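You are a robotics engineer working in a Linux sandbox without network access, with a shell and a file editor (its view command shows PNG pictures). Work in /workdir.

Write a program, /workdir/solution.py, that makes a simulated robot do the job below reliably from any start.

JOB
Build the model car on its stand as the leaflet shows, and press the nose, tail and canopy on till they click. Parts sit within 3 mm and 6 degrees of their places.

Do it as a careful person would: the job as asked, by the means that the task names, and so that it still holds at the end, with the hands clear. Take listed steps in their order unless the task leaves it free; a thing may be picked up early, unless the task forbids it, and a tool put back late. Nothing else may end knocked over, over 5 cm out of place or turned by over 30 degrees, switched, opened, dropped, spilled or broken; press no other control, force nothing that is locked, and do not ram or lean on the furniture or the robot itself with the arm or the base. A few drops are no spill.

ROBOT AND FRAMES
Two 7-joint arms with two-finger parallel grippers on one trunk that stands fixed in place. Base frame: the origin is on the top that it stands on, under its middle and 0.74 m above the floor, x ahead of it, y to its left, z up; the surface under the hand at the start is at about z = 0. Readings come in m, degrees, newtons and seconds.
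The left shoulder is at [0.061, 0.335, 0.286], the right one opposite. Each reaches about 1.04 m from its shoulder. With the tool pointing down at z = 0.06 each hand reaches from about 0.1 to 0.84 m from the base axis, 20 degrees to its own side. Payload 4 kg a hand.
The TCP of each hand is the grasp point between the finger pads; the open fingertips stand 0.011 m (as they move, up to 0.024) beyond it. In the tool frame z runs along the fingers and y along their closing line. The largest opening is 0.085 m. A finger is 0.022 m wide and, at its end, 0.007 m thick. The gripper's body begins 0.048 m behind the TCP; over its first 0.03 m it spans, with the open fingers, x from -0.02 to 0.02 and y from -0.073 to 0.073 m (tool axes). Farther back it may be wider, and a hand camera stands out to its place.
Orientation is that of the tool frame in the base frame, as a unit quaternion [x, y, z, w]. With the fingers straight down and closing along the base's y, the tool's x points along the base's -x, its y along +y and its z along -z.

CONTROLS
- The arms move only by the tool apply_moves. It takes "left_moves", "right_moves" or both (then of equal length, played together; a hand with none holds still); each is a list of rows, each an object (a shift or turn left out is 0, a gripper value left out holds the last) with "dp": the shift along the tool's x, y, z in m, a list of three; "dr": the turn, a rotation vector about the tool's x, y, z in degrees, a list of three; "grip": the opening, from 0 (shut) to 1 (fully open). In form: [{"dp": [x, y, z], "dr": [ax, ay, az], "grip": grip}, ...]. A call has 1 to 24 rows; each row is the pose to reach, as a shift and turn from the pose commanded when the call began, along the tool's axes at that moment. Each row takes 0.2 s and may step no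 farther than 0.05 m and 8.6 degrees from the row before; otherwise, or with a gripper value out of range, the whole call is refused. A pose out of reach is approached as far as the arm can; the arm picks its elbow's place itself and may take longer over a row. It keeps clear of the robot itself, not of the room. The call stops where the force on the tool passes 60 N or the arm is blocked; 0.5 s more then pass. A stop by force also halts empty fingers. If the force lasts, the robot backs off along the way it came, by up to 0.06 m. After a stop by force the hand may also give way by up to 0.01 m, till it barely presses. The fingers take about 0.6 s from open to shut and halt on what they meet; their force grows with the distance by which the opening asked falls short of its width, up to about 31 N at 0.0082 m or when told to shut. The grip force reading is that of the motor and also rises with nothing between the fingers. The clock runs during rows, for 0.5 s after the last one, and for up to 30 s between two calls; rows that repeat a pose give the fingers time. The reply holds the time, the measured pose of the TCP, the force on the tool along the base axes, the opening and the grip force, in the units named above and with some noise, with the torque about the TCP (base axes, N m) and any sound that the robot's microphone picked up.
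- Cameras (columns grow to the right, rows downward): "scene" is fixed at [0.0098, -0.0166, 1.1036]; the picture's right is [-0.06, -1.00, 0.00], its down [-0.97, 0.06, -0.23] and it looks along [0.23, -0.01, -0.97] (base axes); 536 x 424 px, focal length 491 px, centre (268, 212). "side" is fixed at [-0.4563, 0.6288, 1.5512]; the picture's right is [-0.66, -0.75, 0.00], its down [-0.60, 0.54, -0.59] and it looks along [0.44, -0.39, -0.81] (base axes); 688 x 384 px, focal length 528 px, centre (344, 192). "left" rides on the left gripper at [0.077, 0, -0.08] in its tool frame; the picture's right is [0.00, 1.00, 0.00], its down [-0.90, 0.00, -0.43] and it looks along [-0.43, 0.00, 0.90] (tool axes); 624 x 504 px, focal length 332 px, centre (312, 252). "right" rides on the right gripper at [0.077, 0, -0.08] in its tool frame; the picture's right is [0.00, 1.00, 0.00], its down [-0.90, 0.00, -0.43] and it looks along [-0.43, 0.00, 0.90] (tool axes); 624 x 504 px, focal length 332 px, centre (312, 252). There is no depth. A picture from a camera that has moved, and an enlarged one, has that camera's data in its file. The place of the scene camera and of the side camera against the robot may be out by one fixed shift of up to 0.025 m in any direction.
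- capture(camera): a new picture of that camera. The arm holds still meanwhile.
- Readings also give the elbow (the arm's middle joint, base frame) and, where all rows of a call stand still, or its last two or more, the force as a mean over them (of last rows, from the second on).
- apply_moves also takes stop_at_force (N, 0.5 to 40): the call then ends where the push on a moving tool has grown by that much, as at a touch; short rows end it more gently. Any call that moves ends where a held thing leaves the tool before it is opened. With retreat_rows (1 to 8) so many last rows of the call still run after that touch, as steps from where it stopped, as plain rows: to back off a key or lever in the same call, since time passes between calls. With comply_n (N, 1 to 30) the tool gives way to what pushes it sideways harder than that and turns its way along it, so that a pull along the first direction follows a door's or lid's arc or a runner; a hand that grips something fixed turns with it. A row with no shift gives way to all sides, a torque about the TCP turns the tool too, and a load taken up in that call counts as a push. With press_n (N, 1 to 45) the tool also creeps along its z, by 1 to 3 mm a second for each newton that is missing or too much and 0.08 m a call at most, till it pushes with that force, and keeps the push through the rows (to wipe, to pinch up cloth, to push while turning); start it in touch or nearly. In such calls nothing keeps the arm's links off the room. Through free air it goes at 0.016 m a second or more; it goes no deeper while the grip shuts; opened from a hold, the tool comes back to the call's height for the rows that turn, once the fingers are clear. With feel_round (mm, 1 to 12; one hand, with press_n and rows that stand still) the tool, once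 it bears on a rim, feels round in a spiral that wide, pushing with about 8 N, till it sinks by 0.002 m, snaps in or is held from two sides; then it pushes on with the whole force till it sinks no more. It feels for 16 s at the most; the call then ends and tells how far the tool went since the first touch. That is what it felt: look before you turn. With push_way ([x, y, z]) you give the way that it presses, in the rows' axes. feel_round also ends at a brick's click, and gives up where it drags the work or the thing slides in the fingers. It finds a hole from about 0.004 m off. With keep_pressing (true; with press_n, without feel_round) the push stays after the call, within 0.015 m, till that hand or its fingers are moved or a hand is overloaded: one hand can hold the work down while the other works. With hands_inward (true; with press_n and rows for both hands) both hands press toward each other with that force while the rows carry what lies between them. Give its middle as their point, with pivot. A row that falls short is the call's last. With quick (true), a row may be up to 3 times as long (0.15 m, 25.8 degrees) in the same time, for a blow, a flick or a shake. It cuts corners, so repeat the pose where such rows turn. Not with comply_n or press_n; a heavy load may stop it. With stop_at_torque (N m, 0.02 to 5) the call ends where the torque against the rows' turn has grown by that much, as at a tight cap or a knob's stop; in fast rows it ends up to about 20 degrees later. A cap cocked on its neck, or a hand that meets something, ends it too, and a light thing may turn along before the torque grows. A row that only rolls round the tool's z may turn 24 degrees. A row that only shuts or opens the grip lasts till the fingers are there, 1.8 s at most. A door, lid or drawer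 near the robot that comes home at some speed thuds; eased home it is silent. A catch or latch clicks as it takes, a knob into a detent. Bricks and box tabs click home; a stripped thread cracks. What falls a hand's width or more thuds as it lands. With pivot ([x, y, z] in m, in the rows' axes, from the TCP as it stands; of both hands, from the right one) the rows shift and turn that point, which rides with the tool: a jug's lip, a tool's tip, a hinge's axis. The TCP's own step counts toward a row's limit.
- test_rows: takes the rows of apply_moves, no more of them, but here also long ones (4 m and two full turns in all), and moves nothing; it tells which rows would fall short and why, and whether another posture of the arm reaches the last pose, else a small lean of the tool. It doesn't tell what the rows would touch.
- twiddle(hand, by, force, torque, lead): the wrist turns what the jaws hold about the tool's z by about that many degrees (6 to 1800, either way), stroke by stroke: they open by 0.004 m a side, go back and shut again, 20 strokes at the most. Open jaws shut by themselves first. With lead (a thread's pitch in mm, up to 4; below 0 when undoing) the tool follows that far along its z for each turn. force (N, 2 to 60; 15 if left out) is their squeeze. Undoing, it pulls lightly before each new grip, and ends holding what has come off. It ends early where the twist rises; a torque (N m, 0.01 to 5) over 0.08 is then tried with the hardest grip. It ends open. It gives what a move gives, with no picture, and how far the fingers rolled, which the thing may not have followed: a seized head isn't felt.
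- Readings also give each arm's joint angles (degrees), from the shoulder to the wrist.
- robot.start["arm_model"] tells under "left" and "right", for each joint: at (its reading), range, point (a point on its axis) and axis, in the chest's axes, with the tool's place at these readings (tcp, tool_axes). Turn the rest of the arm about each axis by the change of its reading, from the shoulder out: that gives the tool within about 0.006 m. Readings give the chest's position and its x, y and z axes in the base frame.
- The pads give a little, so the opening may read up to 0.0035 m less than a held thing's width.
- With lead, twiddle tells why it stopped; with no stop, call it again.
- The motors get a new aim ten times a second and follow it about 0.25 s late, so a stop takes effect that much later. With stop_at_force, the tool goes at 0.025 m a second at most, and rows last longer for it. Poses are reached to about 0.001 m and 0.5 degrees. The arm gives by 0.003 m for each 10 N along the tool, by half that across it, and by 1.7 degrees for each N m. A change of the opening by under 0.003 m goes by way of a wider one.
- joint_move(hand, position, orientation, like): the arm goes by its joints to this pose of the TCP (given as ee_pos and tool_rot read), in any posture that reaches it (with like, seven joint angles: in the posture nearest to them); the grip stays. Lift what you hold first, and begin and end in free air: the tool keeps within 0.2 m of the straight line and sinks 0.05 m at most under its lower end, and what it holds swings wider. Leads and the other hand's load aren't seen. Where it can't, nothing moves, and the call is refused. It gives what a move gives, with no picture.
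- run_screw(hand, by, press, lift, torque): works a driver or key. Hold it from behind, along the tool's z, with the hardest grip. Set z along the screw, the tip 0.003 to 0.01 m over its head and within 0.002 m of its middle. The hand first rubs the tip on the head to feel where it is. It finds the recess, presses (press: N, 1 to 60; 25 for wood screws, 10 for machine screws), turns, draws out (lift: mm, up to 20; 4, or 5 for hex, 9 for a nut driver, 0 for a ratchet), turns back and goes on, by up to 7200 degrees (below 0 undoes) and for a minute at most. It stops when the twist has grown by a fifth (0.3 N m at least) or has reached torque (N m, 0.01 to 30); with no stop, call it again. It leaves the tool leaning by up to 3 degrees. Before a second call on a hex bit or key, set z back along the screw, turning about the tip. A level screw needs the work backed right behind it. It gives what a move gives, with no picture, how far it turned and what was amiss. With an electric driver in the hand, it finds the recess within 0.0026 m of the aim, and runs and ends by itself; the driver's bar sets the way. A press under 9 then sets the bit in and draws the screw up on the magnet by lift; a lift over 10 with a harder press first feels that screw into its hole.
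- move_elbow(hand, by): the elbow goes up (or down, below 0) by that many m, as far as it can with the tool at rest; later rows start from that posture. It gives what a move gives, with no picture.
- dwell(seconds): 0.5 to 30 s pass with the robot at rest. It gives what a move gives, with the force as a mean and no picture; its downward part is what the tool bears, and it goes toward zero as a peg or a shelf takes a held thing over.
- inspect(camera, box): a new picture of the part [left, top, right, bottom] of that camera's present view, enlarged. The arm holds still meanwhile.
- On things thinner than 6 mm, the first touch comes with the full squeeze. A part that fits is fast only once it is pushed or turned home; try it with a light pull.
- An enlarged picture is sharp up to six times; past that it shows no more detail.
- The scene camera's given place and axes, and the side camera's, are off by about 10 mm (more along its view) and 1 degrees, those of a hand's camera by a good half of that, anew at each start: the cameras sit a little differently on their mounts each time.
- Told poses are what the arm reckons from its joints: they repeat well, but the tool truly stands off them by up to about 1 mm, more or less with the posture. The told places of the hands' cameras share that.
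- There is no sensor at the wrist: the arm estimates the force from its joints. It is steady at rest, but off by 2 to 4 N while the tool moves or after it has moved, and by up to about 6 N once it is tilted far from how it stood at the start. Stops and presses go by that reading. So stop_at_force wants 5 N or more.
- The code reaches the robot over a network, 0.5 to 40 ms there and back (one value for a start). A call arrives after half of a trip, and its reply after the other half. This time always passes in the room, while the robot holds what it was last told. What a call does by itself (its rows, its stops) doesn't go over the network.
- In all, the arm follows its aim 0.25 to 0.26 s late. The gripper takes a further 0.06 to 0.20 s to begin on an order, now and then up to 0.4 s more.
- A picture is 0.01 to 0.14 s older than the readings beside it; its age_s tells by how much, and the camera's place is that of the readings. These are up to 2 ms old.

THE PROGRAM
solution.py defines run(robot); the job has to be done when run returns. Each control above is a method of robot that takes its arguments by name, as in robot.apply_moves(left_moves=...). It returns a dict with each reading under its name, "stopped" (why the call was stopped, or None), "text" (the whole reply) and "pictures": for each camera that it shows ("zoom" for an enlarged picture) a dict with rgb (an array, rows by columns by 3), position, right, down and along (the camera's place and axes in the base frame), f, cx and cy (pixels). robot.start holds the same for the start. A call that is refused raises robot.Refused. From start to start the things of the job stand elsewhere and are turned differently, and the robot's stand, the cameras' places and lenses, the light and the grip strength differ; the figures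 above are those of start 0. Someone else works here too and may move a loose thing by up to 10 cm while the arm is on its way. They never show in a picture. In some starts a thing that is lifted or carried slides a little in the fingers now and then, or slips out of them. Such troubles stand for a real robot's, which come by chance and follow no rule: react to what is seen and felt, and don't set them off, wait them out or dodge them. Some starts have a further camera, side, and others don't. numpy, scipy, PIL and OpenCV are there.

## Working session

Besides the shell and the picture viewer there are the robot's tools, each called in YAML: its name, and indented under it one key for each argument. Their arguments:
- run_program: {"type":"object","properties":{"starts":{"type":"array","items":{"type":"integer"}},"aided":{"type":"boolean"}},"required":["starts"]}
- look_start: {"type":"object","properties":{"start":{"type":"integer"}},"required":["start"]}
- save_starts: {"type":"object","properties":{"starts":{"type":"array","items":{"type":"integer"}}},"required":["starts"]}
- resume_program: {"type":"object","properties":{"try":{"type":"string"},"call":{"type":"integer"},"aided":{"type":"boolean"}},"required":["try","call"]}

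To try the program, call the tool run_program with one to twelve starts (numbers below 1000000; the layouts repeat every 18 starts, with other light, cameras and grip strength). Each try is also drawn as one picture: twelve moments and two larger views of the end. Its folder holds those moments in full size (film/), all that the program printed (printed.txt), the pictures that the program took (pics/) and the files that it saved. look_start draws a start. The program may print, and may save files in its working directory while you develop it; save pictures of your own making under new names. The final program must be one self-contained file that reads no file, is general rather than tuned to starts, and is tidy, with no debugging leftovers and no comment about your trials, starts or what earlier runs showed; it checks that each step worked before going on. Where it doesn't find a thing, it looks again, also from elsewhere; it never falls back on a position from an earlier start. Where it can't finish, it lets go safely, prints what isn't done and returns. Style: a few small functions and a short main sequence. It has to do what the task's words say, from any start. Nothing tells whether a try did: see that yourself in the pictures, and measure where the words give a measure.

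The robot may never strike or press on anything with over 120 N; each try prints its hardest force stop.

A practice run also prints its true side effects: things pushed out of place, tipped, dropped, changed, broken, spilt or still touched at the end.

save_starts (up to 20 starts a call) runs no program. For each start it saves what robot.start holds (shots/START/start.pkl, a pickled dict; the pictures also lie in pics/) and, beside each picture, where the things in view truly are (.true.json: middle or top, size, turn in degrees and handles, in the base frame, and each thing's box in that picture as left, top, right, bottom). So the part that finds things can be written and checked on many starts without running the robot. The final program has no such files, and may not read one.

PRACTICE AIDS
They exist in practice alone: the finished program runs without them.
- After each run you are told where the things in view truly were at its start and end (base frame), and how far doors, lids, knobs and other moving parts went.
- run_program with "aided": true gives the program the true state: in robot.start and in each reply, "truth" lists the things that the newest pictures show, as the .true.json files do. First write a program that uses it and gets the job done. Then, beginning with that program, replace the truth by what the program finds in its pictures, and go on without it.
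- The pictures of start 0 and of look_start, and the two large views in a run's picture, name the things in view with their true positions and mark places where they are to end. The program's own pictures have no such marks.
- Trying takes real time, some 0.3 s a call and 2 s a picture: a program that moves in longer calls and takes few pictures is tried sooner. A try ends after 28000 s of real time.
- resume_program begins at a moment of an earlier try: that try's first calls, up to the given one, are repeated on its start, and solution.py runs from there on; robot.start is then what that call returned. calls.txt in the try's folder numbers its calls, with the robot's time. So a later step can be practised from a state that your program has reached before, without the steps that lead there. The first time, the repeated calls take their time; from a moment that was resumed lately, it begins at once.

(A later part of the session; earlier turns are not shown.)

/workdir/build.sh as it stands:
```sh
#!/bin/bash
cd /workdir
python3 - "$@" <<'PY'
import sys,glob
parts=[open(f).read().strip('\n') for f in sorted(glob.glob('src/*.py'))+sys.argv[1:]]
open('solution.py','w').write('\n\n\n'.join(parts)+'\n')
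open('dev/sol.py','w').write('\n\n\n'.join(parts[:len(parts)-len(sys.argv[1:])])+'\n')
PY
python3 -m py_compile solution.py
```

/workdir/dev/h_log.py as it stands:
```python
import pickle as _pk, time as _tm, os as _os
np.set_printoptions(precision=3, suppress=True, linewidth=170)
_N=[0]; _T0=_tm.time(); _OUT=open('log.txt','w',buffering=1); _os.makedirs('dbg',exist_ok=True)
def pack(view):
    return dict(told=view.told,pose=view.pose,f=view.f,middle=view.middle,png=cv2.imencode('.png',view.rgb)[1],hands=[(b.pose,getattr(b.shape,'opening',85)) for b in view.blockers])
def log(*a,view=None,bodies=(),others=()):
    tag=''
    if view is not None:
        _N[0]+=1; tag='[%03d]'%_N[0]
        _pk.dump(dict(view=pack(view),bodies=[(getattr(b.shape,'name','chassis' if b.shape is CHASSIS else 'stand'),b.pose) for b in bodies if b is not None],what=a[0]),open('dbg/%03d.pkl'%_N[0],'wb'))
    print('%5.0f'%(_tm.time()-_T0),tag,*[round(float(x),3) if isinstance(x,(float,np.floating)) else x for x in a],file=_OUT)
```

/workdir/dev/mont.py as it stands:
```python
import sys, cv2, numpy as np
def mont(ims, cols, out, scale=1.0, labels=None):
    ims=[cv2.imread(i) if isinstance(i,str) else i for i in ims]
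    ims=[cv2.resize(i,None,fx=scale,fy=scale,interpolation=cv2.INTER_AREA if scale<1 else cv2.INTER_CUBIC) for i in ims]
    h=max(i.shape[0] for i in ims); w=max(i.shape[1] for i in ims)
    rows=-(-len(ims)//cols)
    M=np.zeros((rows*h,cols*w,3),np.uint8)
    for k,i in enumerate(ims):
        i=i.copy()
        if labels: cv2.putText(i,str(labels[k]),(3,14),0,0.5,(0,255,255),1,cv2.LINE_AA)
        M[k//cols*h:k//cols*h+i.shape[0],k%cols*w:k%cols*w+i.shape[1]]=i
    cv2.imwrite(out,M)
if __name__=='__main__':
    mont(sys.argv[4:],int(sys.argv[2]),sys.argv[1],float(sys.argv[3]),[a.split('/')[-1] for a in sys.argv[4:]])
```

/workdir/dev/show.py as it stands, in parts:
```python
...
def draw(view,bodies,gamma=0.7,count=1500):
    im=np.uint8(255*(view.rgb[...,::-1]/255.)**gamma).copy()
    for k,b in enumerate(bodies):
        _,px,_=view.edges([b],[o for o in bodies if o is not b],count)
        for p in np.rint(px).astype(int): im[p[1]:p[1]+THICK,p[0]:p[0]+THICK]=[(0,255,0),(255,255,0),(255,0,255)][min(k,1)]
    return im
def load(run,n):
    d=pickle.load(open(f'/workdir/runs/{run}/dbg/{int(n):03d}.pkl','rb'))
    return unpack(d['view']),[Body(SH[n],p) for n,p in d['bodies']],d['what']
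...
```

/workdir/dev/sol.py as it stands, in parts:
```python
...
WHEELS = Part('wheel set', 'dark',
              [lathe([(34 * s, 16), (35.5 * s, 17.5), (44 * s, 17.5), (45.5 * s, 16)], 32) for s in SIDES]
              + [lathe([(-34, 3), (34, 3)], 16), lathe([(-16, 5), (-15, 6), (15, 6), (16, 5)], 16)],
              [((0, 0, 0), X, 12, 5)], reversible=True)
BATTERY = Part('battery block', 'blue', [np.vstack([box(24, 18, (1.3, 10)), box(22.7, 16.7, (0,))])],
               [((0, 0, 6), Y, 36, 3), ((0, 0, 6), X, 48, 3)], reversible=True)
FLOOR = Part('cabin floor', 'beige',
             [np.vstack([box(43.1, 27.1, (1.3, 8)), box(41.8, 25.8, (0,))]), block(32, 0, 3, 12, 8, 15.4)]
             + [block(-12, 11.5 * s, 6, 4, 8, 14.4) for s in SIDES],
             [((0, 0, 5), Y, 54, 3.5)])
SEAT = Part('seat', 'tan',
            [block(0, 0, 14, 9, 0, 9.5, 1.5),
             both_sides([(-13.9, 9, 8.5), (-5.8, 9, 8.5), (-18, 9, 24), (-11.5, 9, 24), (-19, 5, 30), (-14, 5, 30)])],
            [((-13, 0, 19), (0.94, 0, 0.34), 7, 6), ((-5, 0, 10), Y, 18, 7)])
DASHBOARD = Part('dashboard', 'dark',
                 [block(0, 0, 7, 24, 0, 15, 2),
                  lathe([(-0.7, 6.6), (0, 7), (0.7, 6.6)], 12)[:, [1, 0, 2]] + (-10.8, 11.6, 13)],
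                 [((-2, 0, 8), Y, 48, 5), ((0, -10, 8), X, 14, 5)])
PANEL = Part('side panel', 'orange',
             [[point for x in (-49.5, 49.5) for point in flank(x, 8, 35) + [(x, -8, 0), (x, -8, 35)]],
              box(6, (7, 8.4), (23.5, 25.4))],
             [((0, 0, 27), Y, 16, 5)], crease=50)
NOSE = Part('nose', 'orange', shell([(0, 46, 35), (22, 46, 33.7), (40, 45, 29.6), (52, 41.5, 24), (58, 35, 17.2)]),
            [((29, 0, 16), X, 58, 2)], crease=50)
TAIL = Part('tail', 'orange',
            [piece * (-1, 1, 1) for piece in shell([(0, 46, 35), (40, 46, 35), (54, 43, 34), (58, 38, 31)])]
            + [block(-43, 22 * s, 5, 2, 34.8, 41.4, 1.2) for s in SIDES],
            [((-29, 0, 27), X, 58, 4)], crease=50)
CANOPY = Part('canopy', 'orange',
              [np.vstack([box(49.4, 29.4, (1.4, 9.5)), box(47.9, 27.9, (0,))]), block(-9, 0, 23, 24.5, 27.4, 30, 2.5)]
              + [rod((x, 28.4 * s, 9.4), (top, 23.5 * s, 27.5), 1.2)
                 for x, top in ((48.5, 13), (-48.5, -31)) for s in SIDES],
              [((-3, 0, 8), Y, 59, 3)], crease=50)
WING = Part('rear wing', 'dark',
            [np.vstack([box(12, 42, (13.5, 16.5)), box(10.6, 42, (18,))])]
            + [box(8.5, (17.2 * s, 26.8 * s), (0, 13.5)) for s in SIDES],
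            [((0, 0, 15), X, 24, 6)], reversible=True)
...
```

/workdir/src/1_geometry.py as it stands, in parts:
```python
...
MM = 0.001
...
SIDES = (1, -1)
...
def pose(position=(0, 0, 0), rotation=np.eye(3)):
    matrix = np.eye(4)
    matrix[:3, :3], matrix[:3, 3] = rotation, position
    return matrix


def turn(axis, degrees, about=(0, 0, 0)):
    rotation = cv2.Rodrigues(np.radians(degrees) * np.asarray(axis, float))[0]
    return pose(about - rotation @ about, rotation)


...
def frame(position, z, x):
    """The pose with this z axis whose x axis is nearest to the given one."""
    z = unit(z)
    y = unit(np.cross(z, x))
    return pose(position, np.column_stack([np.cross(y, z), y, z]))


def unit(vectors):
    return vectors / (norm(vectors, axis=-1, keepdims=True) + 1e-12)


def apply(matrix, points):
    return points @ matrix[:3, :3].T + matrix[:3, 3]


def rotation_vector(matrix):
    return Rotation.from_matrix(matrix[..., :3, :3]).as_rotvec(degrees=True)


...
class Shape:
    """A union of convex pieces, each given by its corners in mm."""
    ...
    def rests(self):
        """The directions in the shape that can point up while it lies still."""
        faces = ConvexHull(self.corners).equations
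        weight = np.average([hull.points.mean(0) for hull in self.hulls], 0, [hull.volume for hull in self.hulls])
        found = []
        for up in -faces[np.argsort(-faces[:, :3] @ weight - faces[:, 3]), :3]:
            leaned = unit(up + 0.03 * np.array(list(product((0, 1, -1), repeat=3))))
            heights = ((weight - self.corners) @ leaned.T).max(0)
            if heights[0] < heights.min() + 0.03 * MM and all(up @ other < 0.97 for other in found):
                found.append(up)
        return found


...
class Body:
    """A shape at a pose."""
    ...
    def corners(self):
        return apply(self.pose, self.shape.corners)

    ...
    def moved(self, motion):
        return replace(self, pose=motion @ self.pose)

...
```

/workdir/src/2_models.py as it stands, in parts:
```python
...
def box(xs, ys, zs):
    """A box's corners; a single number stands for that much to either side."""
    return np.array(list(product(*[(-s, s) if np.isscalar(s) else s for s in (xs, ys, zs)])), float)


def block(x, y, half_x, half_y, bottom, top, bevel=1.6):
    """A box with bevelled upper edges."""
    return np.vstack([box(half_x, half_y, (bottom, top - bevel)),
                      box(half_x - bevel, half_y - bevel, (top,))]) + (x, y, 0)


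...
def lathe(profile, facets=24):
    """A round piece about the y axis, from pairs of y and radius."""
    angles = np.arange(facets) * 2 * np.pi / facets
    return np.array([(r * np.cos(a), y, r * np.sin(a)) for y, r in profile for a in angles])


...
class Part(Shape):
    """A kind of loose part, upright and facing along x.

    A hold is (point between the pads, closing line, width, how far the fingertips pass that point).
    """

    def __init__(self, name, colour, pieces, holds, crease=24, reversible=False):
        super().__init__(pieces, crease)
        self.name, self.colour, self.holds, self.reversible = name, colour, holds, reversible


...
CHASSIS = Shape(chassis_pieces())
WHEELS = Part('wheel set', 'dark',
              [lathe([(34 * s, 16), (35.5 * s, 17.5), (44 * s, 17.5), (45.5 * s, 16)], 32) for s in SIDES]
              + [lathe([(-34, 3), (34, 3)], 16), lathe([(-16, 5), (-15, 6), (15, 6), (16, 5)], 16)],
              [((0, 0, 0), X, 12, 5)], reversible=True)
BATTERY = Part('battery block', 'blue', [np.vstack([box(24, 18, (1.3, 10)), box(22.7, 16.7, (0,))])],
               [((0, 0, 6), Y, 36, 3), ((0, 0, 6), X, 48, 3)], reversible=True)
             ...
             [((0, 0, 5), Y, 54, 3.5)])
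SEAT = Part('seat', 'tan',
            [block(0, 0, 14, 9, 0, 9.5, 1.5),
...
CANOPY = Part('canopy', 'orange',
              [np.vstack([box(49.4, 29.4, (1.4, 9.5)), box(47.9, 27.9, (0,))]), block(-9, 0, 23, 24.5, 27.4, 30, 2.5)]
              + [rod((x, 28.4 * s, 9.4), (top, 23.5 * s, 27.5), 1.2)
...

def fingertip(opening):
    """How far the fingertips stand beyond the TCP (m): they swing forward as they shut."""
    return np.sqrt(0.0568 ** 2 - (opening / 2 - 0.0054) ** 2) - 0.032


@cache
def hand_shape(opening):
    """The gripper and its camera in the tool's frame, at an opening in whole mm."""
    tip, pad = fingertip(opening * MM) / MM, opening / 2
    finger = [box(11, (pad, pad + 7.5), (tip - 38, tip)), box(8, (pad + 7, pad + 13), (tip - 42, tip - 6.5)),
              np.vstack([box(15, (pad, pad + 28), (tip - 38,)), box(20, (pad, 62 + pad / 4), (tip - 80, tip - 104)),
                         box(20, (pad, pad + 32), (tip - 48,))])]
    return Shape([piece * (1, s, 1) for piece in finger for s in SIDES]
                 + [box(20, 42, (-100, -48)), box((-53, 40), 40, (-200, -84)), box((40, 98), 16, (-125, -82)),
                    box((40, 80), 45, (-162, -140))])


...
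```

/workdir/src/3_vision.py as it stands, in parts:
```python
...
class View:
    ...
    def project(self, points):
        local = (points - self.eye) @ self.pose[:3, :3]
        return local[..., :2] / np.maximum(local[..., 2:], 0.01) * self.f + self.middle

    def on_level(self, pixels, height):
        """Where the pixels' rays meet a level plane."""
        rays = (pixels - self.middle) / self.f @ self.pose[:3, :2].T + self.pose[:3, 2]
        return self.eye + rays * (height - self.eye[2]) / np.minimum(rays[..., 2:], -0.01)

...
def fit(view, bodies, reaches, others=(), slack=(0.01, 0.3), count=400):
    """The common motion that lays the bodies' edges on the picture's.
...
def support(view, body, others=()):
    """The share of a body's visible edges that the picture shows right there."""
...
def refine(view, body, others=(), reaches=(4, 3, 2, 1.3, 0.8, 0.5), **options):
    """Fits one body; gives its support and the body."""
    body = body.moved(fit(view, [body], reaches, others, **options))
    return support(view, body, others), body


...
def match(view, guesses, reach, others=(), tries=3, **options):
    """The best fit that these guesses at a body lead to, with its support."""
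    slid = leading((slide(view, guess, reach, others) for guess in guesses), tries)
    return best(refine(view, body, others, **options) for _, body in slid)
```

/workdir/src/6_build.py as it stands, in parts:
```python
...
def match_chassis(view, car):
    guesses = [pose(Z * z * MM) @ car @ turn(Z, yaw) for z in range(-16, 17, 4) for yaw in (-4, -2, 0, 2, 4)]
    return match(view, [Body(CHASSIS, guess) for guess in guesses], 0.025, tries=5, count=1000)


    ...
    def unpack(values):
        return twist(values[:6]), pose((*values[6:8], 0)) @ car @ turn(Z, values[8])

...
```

```bash
cd /workdir; grep -h -E "calibrated|fail" runs/007_start*/log.txt
```

```text
   24  calibrated left [ 0.71  -0.348 -5.877] [-0.31  -0.487 -0.045] [ 0.002  0.002 -0.192] 0.116
   61  calibrated right [ 3.306 -2.271 16.273] [-0.063  0.01  -0.137] [-0.005 -0.003  0.106] 0.081
   23  calibrated left [-0.305  0.546 -7.359] [-0.141 -0.512 -0.767] [0.002 0.004 0.468] 0.138
   68  calibrated right [ 1.697 -0.112 -6.683] [ 0.011  0.35  -0.361] [ 0.003 -0.003  0.458] 0.099
   28  calibrated left [-2.396 -0.872  5.21 ] [ 0.104  0.88  -0.561] [-0.001 -0.002  0.866] 0.136
   75  calibrated right [ 6.797  2.112 -1.284] [-0.318 -0.779  0.314] [-0.003 -0.002 -0.63 ] 0.11
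   24  calibrated left [-4.384  8.354 -1.374] [ 0.029 -0.033  0.086] [-0.007  0.004 -0.131] 0.139
   62  calibrated right [ 1.053 -1.468 -3.204] [-0.104  0.083  0.122] [ 0.002 -0.002 -0.078] 0.112
   26  calibrated left [-3.436  2.234 -5.805] [-0.442  0.134  0.277] [-0.002  0.003 -0.165] 0.153
   71  calibrated right [  0.001   1.182 -10.966] [-0.426 -0.15   0.048] [ 0.001  0.001 -0.091] 0.126
   21  calibrated left [ 1.135 -1.143 10.2  ] [-0.171 -0.117 -0.283] [-0.004  0.     0.224] 0.108
   59  calibrated right [ 0.82  -3.194  5.195] [0.095 0.43  0.188] [ 0.001 -0.004  0.01 ] 0.14
   25  calibrated left [ 0.485 -4.128 -3.972] [ 0.345 -0.086  0.495] [ 0.008 -0.001 -0.46 ] 0.072
   71  calibrated right [-4.09  -3.417 -1.76 ] [-0.023  0.047  0.448] [ 0.004  0.004 -0.391] 0.1
   22  calibrated left [-1.212  0.514 11.45 ] [ 0.87  -0.125  0.096] [-0.001  0.002 -0.213] 0.117
   59  calibrated right [ 6.889 -4.092  1.219] [ 0.149  0.03  -0.549] [ 0.004 -0.007  0.508] 0.17
   20  calibrated left [ 4.66  -2.226 -3.129] [0.236 0.052 0.658] [ 0.005 -0.006 -0.597] 0.107
   58  calibrated right [  5.87   -3.032 -12.908] [0.166 0.387 0.172] [ 0.01  -0.008  0.017] 0.111
   23  calibrated left [ -8.413  -1.612 -17.845] [-0.218 -0.031  1.134] [ 0.008  0.008 -0.977] 0.135
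   58  calibrated right [ 2.806 -5.089 -1.032] [ 0.206 -0.155 -0.142] [ 0.007 -0.002  0.053] 0.137
   26  calibrated left [  6.915  -2.62  -16.576] [ 0.5   -0.321  0.128] [ 0.013 -0.005 -0.268] 0.173
   68  calibrated right [-0.318 -1.73  -0.531] [-0.365 -0.292 -0.139] [-0.     0.002 -0.011] 0.081
   24  calibrated left [-6.428 -3.633 -4.669] [-0.392  0.078 -0.26 ] [0.003 0.007 0.236] 0.123
   61  calibrated right [  3.703   5.062 -11.625] [-0.058 -0.7   -0.419] [0.    0.002 0.125] 0.184
```

```bash
cd /workdir && sed -i 's/range(-16, 17, 4) for yaw/range(-28, 29, 4) for yaw/' src/6_build.py
cat > dev/data.py <<'E'
from show import *
STARTS=[0,1,2,3,4,5,8,10,11,12,13,17]
KIND={'wheel set':WHEELS,'model seat':SEAT,'side panel':PANEL,'battery block':BATTERY,'cabin floor':FLOOR,'dashboard':DASHBOARD,'rear wing':WING,'car nose':NOSE,'car tail':TAIL,'canopy':CANOPY}
def data(s): return pickle.load(open(f'/workdir/runs/007_start{s}/survey.pkl','rb'))
E
cd dev; python3 - <<'E'
from data import *
ims=[]
for s in (0,8,10):
    d=data(s)
    for k in (1,0,2,3): ims.append(unpack(d['views'][k]['wide']).rgb[:400,:,::-1])
mont(ims,4,'../v/a.png',0.75)
E
```

```text
(no output)
```

View /workdir/v/a.png

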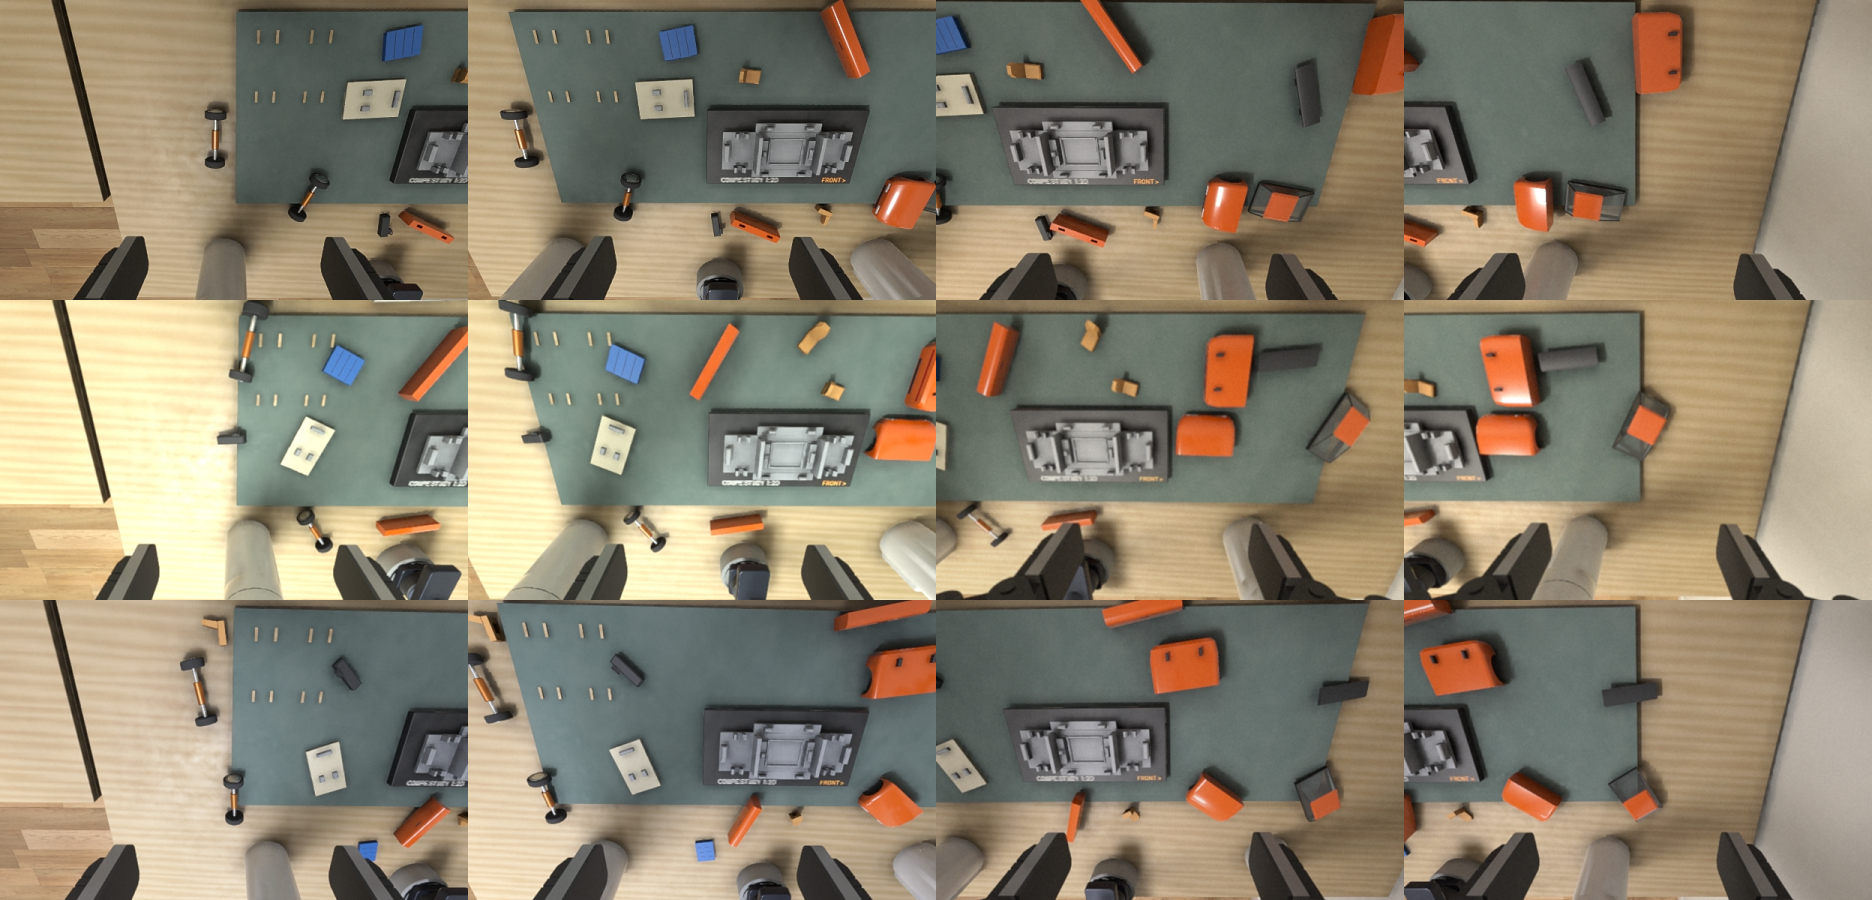

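```bash
cd /workdir && python3 - <<'E'
s=open('src/1_geometry.py').read()
s=s.replace("leaned = unit(up + 0.03 * np.array","leaned = unit(up + 0.3 * np.array")
open('src/1_geometry.py','w').write(s)
s=open('src/2_models.py').read()
s=s.replace('''WHEELS = Part('wheel set', 'dark',
              [lathe([(34 * s, 16), (35.5 * s, 17.5), (44 * s, 17.5), (45.5 * s, 16)], 32) for s in SIDES]
              + [lathe([(-34, 3), (34, 3)], 16), lathe([(-16, 5), (-15, 6), (15, 6), (16, 5)], 16)],
              [((0, 0, 0), X, 12, 5)], reversible=True)
''','''WHEELS = Part('wheel set', 'amber',
              [lathe([(-16, 5), (-15, 6), (15, 6), (16, 5)], 16), lathe([(-34, 3), (34, 3)], 16)]
              + [lathe([(34 * s, 16), (35.5 * s, 17.5), (44 * s, 17.5), (45.5 * s, 16)], 32) for s in SIDES],
              [((0, 0, 0), X, 12, 5)], crease=50, reversible=True)
WHEELS.rests = [Z]
''')
s=s.replace("SEAT = Part('seat', 'tan'","SEAT = Part('seat', 'amber'")
s=s.replace("[np.vstack([box(49.4, 29.4, (1.4, 9.5)), box(47.9, 27.9, (0,))]), block(-9, 0, 23, 24.5, 27.4, 30, 2.5)]","[block(-9, 0, 23, 24.5, 27.4, 30, 2.5), np.vstack([box(49.4, 29.4, (1.4, 9.5)), box(47.9, 27.9, (0,))])]")
s=s.replace('"""A kind of loose part, upright and facing along x.','"""A kind of loose part, upright and facing along x. The colour is that of its first piece.')
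open('src/2_models.py','w').write(s)
s=open('src/3_vision.py').read()
s=s.replace('''    body = body.moved(fit(view, [body], reaches, others, **options))
    return support(view, body, others), body''','''    fitted = body.moved(fit(view, [body], reaches, others, **options))
    if body.shape is WHEELS:
        fitted.pose = fitted.pose @ turn(Y, rotation_vector(inv(fitted.pose) @ body.pose)[1])
    return support(view, fitted, others), fitted''')
open('src/3_vision.py','w').write(s)
s=open('src/4_search.py').read()
s+='''

def ground_height(car, points):
    """The height of the table, the board or the stand under the points."""
    x, y, _ = apply(inv(car), points).T / MM
    return np.select([(abs(x) < 125) & (abs(y) < 62), (abs(x) < 400) & (abs(y - 40) < 150)], [28 * MM, 12 * MM], 0)


def lying_guesses(view, car, part, spot):
    """The ways in which a part may lie, flat or over an edge, with its coloured piece seen toward the spot."""
    around = unit(lathe([(0, 1)])[:, [0, 2, 1]])
    uphill = ground_height(car, spot + part.radius * around) @ around
    leans = [0, 10, 20] if norm(uphill) > MM else [0]
    for up, yaw, lean in product(part.rests, range(0, 180 if part.reversible else 360, 10), leans):
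        body = Body(part, turn(unit(np.cross(uphill, Z)), lean) @ turn(Z, yaw) @ frame((0, 0, 0), up, np.roll(up, 1)).T)
        piece = apply(body.pose, part.hulls[0].points.mean(0))
        height = (ground_height(car, body.corners - piece + spot) - body.corners[:, 2]).max() + piece[2]
        yield body.moved(pose(view.on_level(view.project(spot), height) - piece))
'''
open('src/4_search.py','w').write(s)
E
./build.sh dev/h_log.py dev/h_survey.py; cd dev; cat > t_close.py <<'E'
from data import *
import time
from multiprocessing import Pool
def one(s):
    d=data(s); out=[]
    for t,p in d['close']:
        v=unpack(p); part=KIND[t['name']]; c=np.array(t['centre']); t0=time.time()
        sc,b=match(v,lying_guesses(v,d['views'][0]['car'],part,c),0.012,tries=6)
        out.append((s,t,sc,b.pose,p,time.time()-t0))
    return out
if __name__=='__main__':
    for p in KIND.values(): print(p.name,np.round(p.rests,2).tolist())
    res=sum(Pool(2).map(one,STARTS),[]); pickle.dump(res,open('close.pkl','wb'))
    for n in KIND:
        r=[x for x in res if x[1]['name']==n]
        print(n,'t',round(np.mean([x[5] for x in r]),1),' '.join('%d:%.2f/%.0f/%.0f'%(s,sc,norm(Body(KIND[n],P).centre-t['centre'])/MM,np.degrees(np.arccos(P[2,2]))-t['tilt']) for s,t,sc,P,_,_ in r))
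E
time OMP_NUM_THREADS=1 python3 t_close.py
```

```text
wheel set [[0.0, 0.0, 1.0]]
seat [[0.0, -1.0, 0.0], [0.0, 1.0, 0.0], [-0.61, 0.0, -0.79], [0.99, 0.0, 0.16], [-0.0, -0.0, 1.0]]
side panel [[0.0, -1.0, 0.02], [0.0, 1.0, -0.0]]
battery block [[0.0, 0.0, 1.0], [0.0, 0.0, -1.0]]
cabin floor [[-0.0, -0.0, 1.0], [0.02, -0.0, -1.0]]
dashboard [[-0.3, -0.0, -0.95], [-1.0, 0.0, 0.0], [0.0, 0.15, -0.99], [-0.0, -0.0, 1.0], [0.99, 0.14, 0.04], [0.82, 0.0, 0.58]]
rear wing [[0.0, 0.0, -1.0], [0.97, -0.0, 0.25], [-0.97, 0.0, 0.25], [0.0, -0.0, 1.0]]
nose [[-0.22, -0.0, -0.98], [-0.0, -0.0, 1.0], [1.0, 0.0, 0.0]]
tail [[-0.0, -0.0, 1.0], [-0.16, 0.0, -0.99], [1.0, 0.0, -0.0], [-1.0, -0.0, -0.0], [-0.0, 1.0, 0.0], [-0.0, -1.0, -0.0]]
canopy [[0.0, 0.0, 1.0], [0.0, 0.0, -1.0], [-0.0, -0.97, -0.26], [0.0, 0.97, -0.26]]
wheel set t 0.1 0:0.00/6/-9 0:0.00/12/0 1:0.00/1/-4 1:0.00/1/-20 2:0.86/1/-0 2:0.81/1/0 3:0.00/1/0 3:0.00/1/0 4:0.00/1/0 4:0.00/1/-10 5:0.00/6/-9 5:0.00/1/0 8:0.00/1/0 8:0.00/1/0 10:0.89/1/0 10:0.94/1/3 11:0.00/1/0 11:0.00/1/0 12:0.00/1/0 12:0.00/1/0 13:0.33/3/3 13:0.94/1/0 17:0.00/1/0 17:0.00/6/-9
model seat t 0.3 0:0.00/12/90 0:0.94/1/-0 1:0.00/13/90 1:0.00/13/90 2:0.95/1/0 2:0.95/1/-1 3:0.00/15/90 3:0.00/13/90 4:0.00/13/90 4:0.00/13/90 5:0.00/12/90 5:0.00/10/0 8:0.00/13/90 8:0.00/12/90 10:0.85/2/0 10:0.00/12/9 11:0.00/10/0 11:0.00/13/90 12:0.00/12/90 12:0.00/12/90 13:0.91/1/0 13:0.90/1/0 17:0.00/12/90 17:0.00/10/0 17:1.00/2/1
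side panel t 0.2 0:0.00/11/-91 0:0.26/16/92 1:0.00/10/89 1:0.00/8/89 2:0.71/8/100 2:0.59/4/66 3:0.00/10/89 3:0.00/11/89 4:0.00/11/89 4:0.65/6/71 5:0.00/11/89 5:0.39/15/91 8:0.00/10/89 8:0.00/11/89 10:0.56/14/91 10:0.00/11/89 11:0.00/10/89 11:0.00/10/89 12:0.00/3/-1 12:0.00/10/89 13:0.45/13/85 13:0.61/21/82 17:0.00/3/-1 17:0.60/12/94
battery block t 0.1 0:0.00/0/0 1:0.00/7/-15 2:1.00/1/0 3:0.00/0/0 4:0.00/1/0 5:0.00/0/0 8:0.00/0/0 10:0.84/1/1 11:0.00/0/0 12:0.00/0/0 13:0.73/9/10 17:0.00/0/0
cabin floor t 0.2 0:0.00/2/0 1:0.00/2/0 2:0.90/1/0 3:0.00/2/0 4:0.00/2/-12 5:0.00/2/0 8:0.00/2/0 10:0.74/1/1 11:0.00/2/0 12:0.00/2/0 13:0.95/1/0 17:0.00/2/0
dashboard t 0.4 0:0.00/4/162 1:0.00/4/162 2:0.82/2/0 3:0.00/4/162 4:0.00/3/162 5:0.00/4/162 8:0.00/3/140 10:0.83/1/0 11:0.00/3/162 12:0.00/12/144 13:0.87/1/0 17:0.00/4/162
rear wing t 0.2 0:0.37/14/73 1:0.00/2/180 2:0.48/2/6 3:0.00/2/180 4:0.44/2/68 5:0.54/0/4 8:0.00/2/180 10:0.00/5/164 11:0.00/1/180 12:0.00/2/180 13:0.50/3/-3 17:0.70/2/4
car nose t 0.5 0:0.88/1/0 1:0.00/5/148 2:0.87/1/0 3:0.00/5/158 4:0.86/1/0 5:0.97/1/0 8:0.00/5/167 10:0.00/5/167 11:0.00/4/159 12:0.00/5/167 13:0.75/2/2 17:0.87/1/0
car tail t 0.6 0:0.73/1/-1 1:0.00/13/-19 2:0.93/1/0 3:0.00/9/0 4:0.82/1/1 5:0.58/5/157 8:0.00/9/0 10:0.00/9/0 11:0.00/9/0 12:0.00/9/0 13:0.75/1/0 17:0.85/1/0
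canopy t 0.6 0:0.90/1/0 1:0.00/16/-12 2:0.89/1/0 3:0.00/17/0 4:0.85/0/0 5:0.86/1/0 8:0.00/14/-14 10:0.00/17/-10 11:0.00/20/-17 12:0.00/14/0 13:0.82/1/0 17:0.67/1/0
real	0m27.196s
user	0m45.677s
sys	0m0.548s
```

```bash
cd /workdir && python3 - <<'E'
s=open('src/1_geometry.py').read()
s=s.replace("leaned = unit(up + 0.3 * np.array","leaned = unit(up + 0.22 * np.array")
open('src/1_geometry.py','w').write(s)
s=open('src/2_models.py').read()
s=s.replace('''def hand_shape(opening):
    """The gripper and its camera in the tool's frame, at an opening in whole mm."""''','''def hand_shape(opening):
    """The gripper in the tool's frame, at an opening in whole mm."""''')
s=s.replace('''    return Shape([piece * (1, s, 1) for piece in finger for s in SIDES]
                 + [box(20, 42, (-100, -48)), box((-53, 40), 40, (-200, -84)), box((40, 98), 16, (-125, -82)),
                    box((40, 80), 45, (-162, -140))])''','''    return Shape([piece * (1, s, 1) for piece in finger for s in SIDES] + [box(20, 42, (-100, -48))])''')
s=s.replace('''def fingertip(''','''WRIST_AND_CAMERA = Shape([box((-53, 45), 45, (-310, -84)), box((40, 98), 16, (-125, -80)), box((40, 80), 45, (-162, -140))])


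def fingertip(''').replace("]\n\n\nWRIST_AND","]\nWRIST_AND")
open('src/2_models.py','w').write(s)
E
./build.sh dev/h_log.py dev/h_survey.py; cd dev; time OMP_NUM_THREADS=1 python3 t_close.py
```

```text
wheel set [[0.0, 0.0, 1.0]]
seat [[0.0, -1.0, 0.0], [0.0, 1.0, 0.0], [-0.61, 0.0, -0.79], [0.99, 0.0, 0.16], [-0.0, -0.0, 1.0]]
side panel [[0.0, -1.0, 0.02], [0.0, 1.0, -0.0], [-0.0, -0.0, 1.0]]
battery block [[0.0, 0.0, 1.0], [0.0, 0.0, -1.0], [-0.0, 1.0, -0.0], [-0.0, -1.0, 0.0]]
cabin floor [[-0.0, -0.0, 1.0], [0.02, -0.0, -1.0]]
dashboard [[-0.3, -0.0, -0.95], [-1.0, 0.0, 0.0], [-0.0, -0.0, 1.0], [0.99, 0.14, 0.04], [0.82, 0.0, 0.58], [0.0, -1.0, 0.0], [0.0, 1.0, 0.0]]
rear wing [[0.0, 0.0, -1.0], [0.97, -0.0, 0.25], [-0.97, 0.0, 0.25], [0.0, -0.0, 1.0]]
nose [[-0.22, -0.0, -0.98], [-0.0, -0.0, 1.0], [1.0, 0.0, 0.0], [-0.05, 1.0, 0.01], [-0.05, -1.0, 0.01]]
tail [[-0.0, -0.0, 1.0], [-0.16, 0.0, -0.99], [1.0, 0.0, -0.0], [0.68, 0.0, -0.73], [-1.0, -0.0, -0.0], [-0.0, 1.0, 0.0], [-0.0, -1.0, -0.0]]
canopy [[0.0, 0.0, 1.0], [0.0, 0.0, -1.0], [-0.0, -1.0, 0.02], [-0.0, 1.0, 0.02], [-0.0, -0.97, -0.26], [0.0, 0.97, -0.26]]
wheel set t 0.3 0:0.97/1/0 0:0.92/1/0 1:0.94/1/6 1:0.92/2/-20 2:0.86/1/-0 2:0.81/1/0 3:0.89/1/19 3:0.83/2/0 4:0.88/2/0 4:0.89/1/10 5:0.38/3/2 5:0.94/1/0 8:0.94/1/19 8:0.88/1/0 10:0.89/1/0 10:0.94/1/3 11:0.90/2/0 11:0.38/2/0 12:0.95/1/20 12:0.86/2/0 13:0.33/3/3 13:0.94/1/0 17:0.85/1/0 17:0.80/1/-0
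model seat t 0.6 0:0.98/1/0 0:0.94/1/-0 1:0.96/2/0 1:0.96/2/0 2:0.95/1/0 2:0.95/1/-1 3:0.95/2/0 3:0.96/1/0 4:0.91/2/0 4:0.94/1/0 5:0.96/1/0 5:0.93/2/0 8:0.93/1/0 8:0.92/3/0 10:0.85/2/0 10:0.94/1/-1 11:0.91/2/0 11:1.00/1/0 12:0.90/2/0 12:0.98/2/0 13:0.91/1/0 13:0.90/1/0 17:0.96/2/0 17:0.97/2/-0 17:1.00/2/1
side panel t 0.7 0:0.71/15/-112 0:0.94/5/3 1:0.71/3/2 1:0.95/1/0 2:0.78/6/12 2:0.87/2/1 3:0.48/13/75 3:0.82/1/0 4:0.90/1/1 4:0.94/1/-0 5:0.95/2/1 5:0.95/1/0 8:0.93/1/0 8:0.96/2/0 10:0.98/1/0 10:0.96/2/2 11:0.63/3/7 11:0.99/1/0 12:0.95/2/-1 12:0.82/1/0 13:0.91/1/0 13:0.79/2/0 17:0.85/2/-0 17:0.67/2/6
battery block t 0.3 0:0.97/1/4 1:0.90/2/4 2:1.00/1/0 3:0.78/2/5 4:0.82/5/1 5:0.94/1/4 8:0.73/1/5 10:0.84/1/1 11:0.95/2/4 12:0.93/2/4 13:0.73/9/10 17:0.70/13/10
cabin floor t 0.5 0:0.91/2/0 1:0.80/2/0 2:0.90/1/0 3:0.94/2/0 4:0.78/1/0 5:0.91/2/0 8:0.93/2/0 10:0.74/1/1 11:0.49/5/178 12:0.93/1/0 13:0.95/1/0 17:0.95/2/0
dashboard t 1.1 0:0.85/1/0 1:0.62/6/98 2:0.82/2/0 3:0.84/2/0 4:0.84/1/0 5:0.81/1/0 8:0.55/5/67 10:0.83/1/0 11:0.82/1/0 12:0.74/1/1 13:0.87/1/0 17:0.84/2/0
rear wing t 0.4 0:0.37/14/73 1:0.55/3/5 2:0.48/2/6 3:0.63/2/1 4:0.44/2/68 5:0.54/0/4 8:0.41/15/73 10:0.64/1/2 11:0.74/1/1 12:0.41/2/70 13:0.50/3/-3 17:0.70/2/4
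car nose t 1.2 0:0.88/1/0 1:0.81/1/-1 2:0.87/1/0 3:0.88/1/1 4:0.86/1/0 5:0.97/1/0 8:0.78/1/3 10:0.91/1/1 11:0.84/1/1 12:0.64/3/2 13:0.75/2/2 17:0.87/1/0
car tail t 1.1 0:0.73/1/-1 1:0.82/1/0 2:0.93/1/0 3:0.89/1/0 4:0.82/1/1 5:0.58/5/157 8:0.85/1/0 10:0.85/1/0 11:0.85/0/0 12:0.60/1/4 13:0.75/1/0 17:0.85/1/0
canopy t 1.4 0:0.90/1/0 1:0.95/1/0 2:0.89/1/0 3:0.70/11/176 4:0.85/0/0 5:0.86/1/0 8:0.77/1/0 10:0.89/0/-0 11:0.82/1/0 12:0.44/8/169 13:0.82/1/0 17:0.67/1/0
real	0m54.264s
user	1m44.504s
sys	0m1.370s
```

```bash
cd /workdir/dev && cat > s_close.py <<'E'
from data import *
res=pickle.load(open('close.pkl','rb'))
ims=[];lab=[]
for a in sys.argv[3:]:
    n,s,*k=a.split(':'); r=[x for x in res if n in x[1]['name'] and x[0]==int(s)][int(k[0]) if k else 0]
    ims.append(draw(unpack(r[4]),[Body(KIND[r[1]['name']],r[3])],0.6)); lab.append(a+' %.2f'%r[2])
mont(ims,int(sys.argv[1]),'../v/a.png',float(sys.argv[2]),lab)
E
TH=2 python3 s_close.py 3 0.85 wing:1 wing:3 wing:13 wing:0 batt:0 batt:13 panel:0:0 panel:3:0 wheel:13:0
```

```text
(no output)
```

View /workdir/v/a.png

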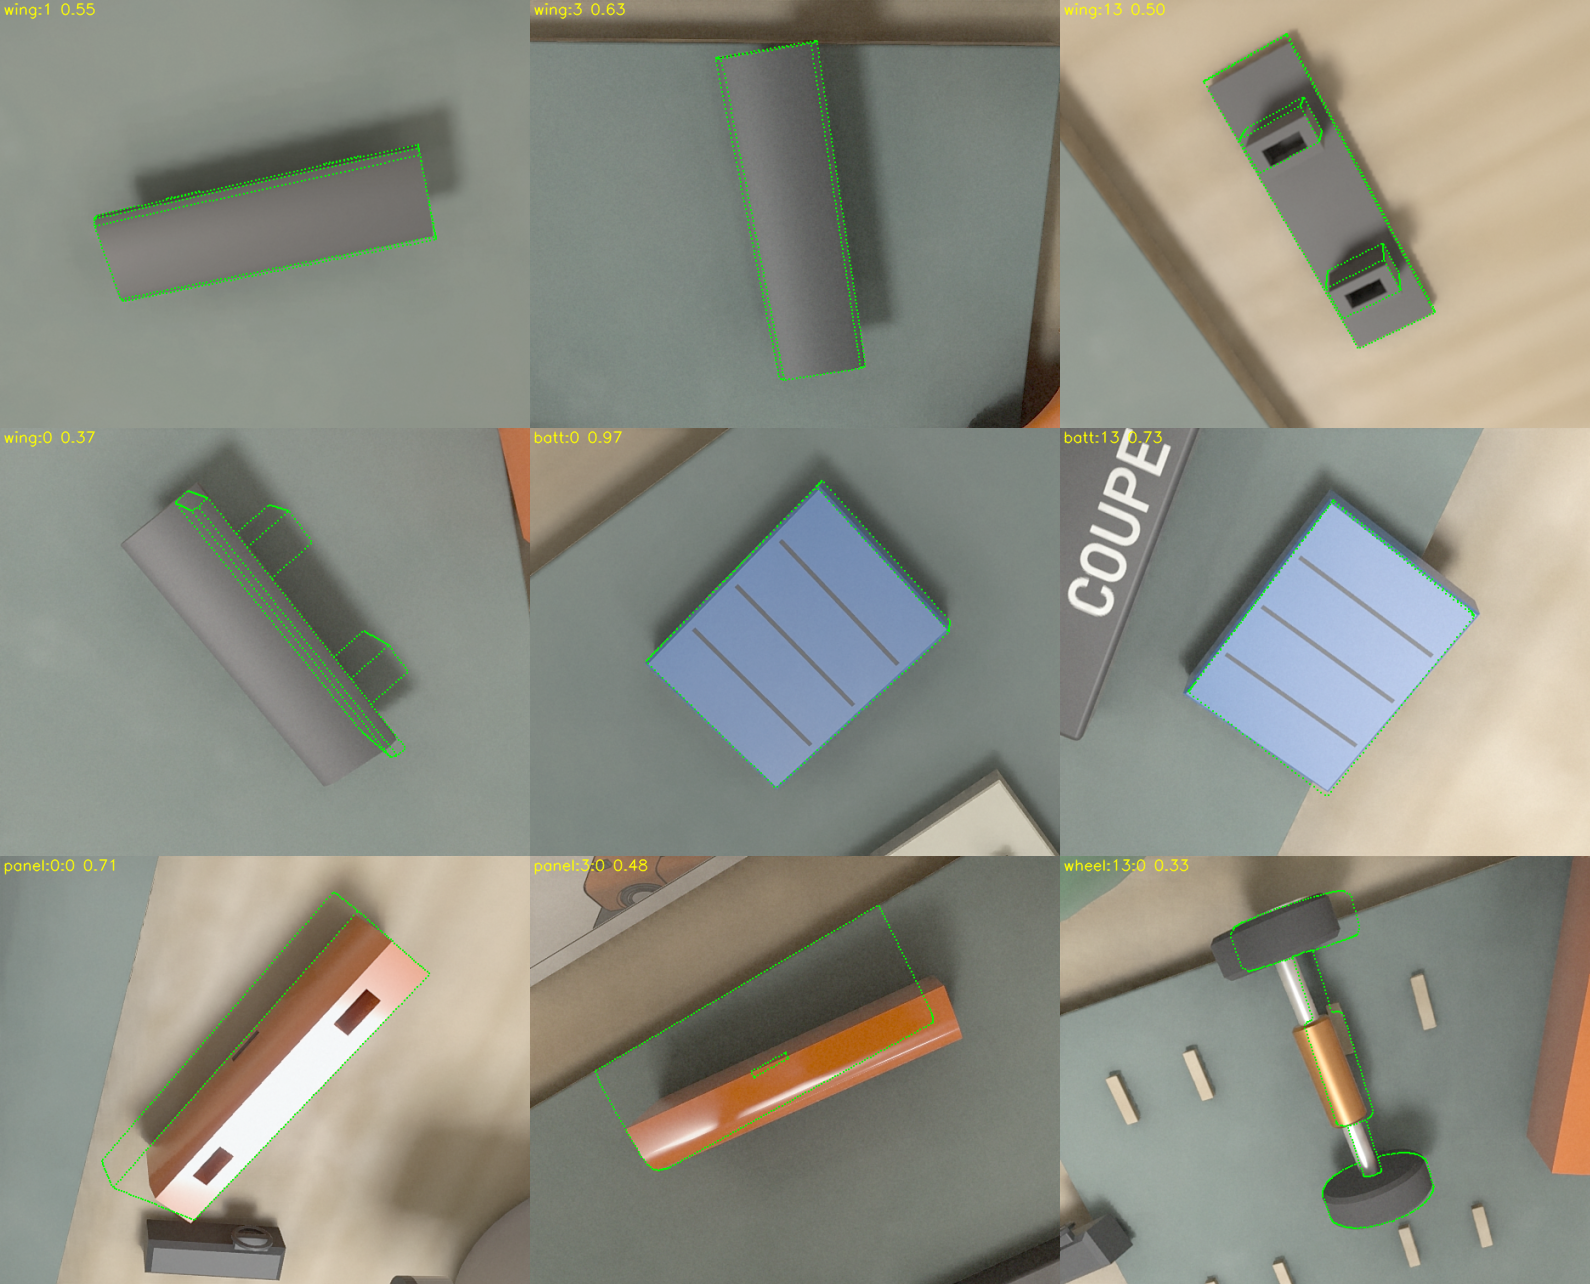

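```bash
cd /workdir/dev && cat parts.py meas.py | head -50; python3 - <<'E'
import pickle,cv2,numpy as np
from mont import mont
L=pickle.load(open('../runs/004_start1/log.pkl','rb'))+pickle.load(open('../runs/004_start2/log.pkl','rb'))
ims=[];lab=[]
for n,m in (('battery block',3),('rear wing',6),('cabin floor',3)):
    k=0
    for i,d in enumerate(L):
        if d['tag'][0]==n and d['tag'][3]==72 and k<m:
            im=cv2.imdecode(d['rgb'],1)[100:400,:,::-1]; ims.append(np.uint8(255*(im/255.)**0.55)); lab.append(f"{i} {d['tag']}"); k+=1
mont(ims,3,'../v/a.png',0.9,lab)
E
```

```text
from edge import *
HE=pickle.load(open('/workdir/dev/he.pkl','rb'))
ALL=[]
for run in('004_start1','004_start2'):
    for k,p in enumerate(load(run)):
        setT(p,p['told']@twist(HE[run,p['cam']])); p['id']=('v',run,k); p['obj']=('o',run,p['tag'][1]); ALL.append(p)
        t=p['thing']; p['O']=pose(rot('z',t['yaw']),np.array(t['centre']))
def views(run,i): return [p for p in ALL if p['run'][-1]==str(run) and p['tag'][1]==i]
def sheet(V,w=620,gain=1.4):
    out=[]
    for p in V:
        t=p['thing']; s=np.array(t['size'])*1000; O=p['O']; az,el=p['tag'][2:]
        o=O[:3,3]*(1,1,0)+(0,0,t['foot_top_z'][0]); X,Y,Z=O[:3,:3].T
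        if el==0: a,b=s[0]/2+8,s[1]/2+8; im=rectify(p,o+Z*s[2]/2000,X,Y,(-a,a),(-b,b),min(w/2/a,w*0.4/b),5,gain)
        elif el==72:
            k=0 if az%180 else 1; a=s[k]/2+8
            near=-(rot('z',az+t['yaw'])[:,0])*s[1-k]/2000
            im=rectify(p,o+near,(X,Y)[k],Z,(-a,a),(-6,s[2]+14),min(w/2/a,w*0.8/(s[2]+20)),5,gain)
        else: im=cv2.resize((255*(p['rgb'][::-1,::-1,::-1]/255.)**(1/gain)).astype(np.uint8)[70:-70,87:-87],(w,int(w*0.8)))
        cv2.putText(im,f"{t['name']} {az}/{el}",(30,12),0,0.45,(0,0,255),1); out.append(im)
    return out
def pick(run,i,*ae): return [p for a in ae for p in views(run,i) if p['tag'][2:]==a]
import sys; sys.path.insert(0,'/workdir/dev')
from base import *
from mont import mont
def rectify(pic,origin,u,v,ur,vr,ppm,grid=5,gain=1.0):
    """picture resampled on plane origin+u*a+v*b (mm), with ruler grid"""
    a=np.arange(ur[0],ur[1],1/ppm); b=np.arange(vr[1],vr[0],-1/ppm)
    A,B=np.meshgrid(a,b)
    P=np.array(origin)+A[...,None]*np.array(u)/1000+B[...,None]*np.array(v)/1000
    uv=project(pic,P.reshape(-1,3)).reshape(*A.shape,2).astype(np.float32)-0.5
    im=cv2.remap(pic['rgb'][...,::-1].copy(),uv[...,0],uv[...,1],cv2.INTER_CUBIC)
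    im=(255*(im/255.)**(1/gain)).astype(np.uint8)
    ov=im.copy()
    for x in range(int(np.ceil(ur[0]/grid)*grid),int(ur[1]),grid):
        X=int(round((x-ur[0])*ppm)); cv2.line(ov,(X,0),(X,9999),(255,255,0),1)
    for y in range(int(np.ceil(vr[0]/grid)*grid),int(vr[1]),grid):
        Y=int(round((vr[1]-y)*ppm)); cv2.line(ov,(0,Y),(9999,Y),(255,255,0),1)
    im=cv2.addWeighted(im,0.75,ov,0.25,0)
    for x in range(int(np.ceil(ur[0]/grid)*grid),int(ur[1]),grid):
        cv2.putText(im,str(x),(int((x-ur[0])*ppm)-8,im.shape[0]-4),0,0.35,(0,255,255),1,cv2.LINE_AA)
    for y in range(int(np.ceil(vr[0]/grid)*grid),int(vr[1]),grid):
        cv2.putText(im,str(y),(1,int((vr[1]-y)*ppm)+4),0,0.35,(0,255,255),1,cv2.LINE_AA)
    return im
```

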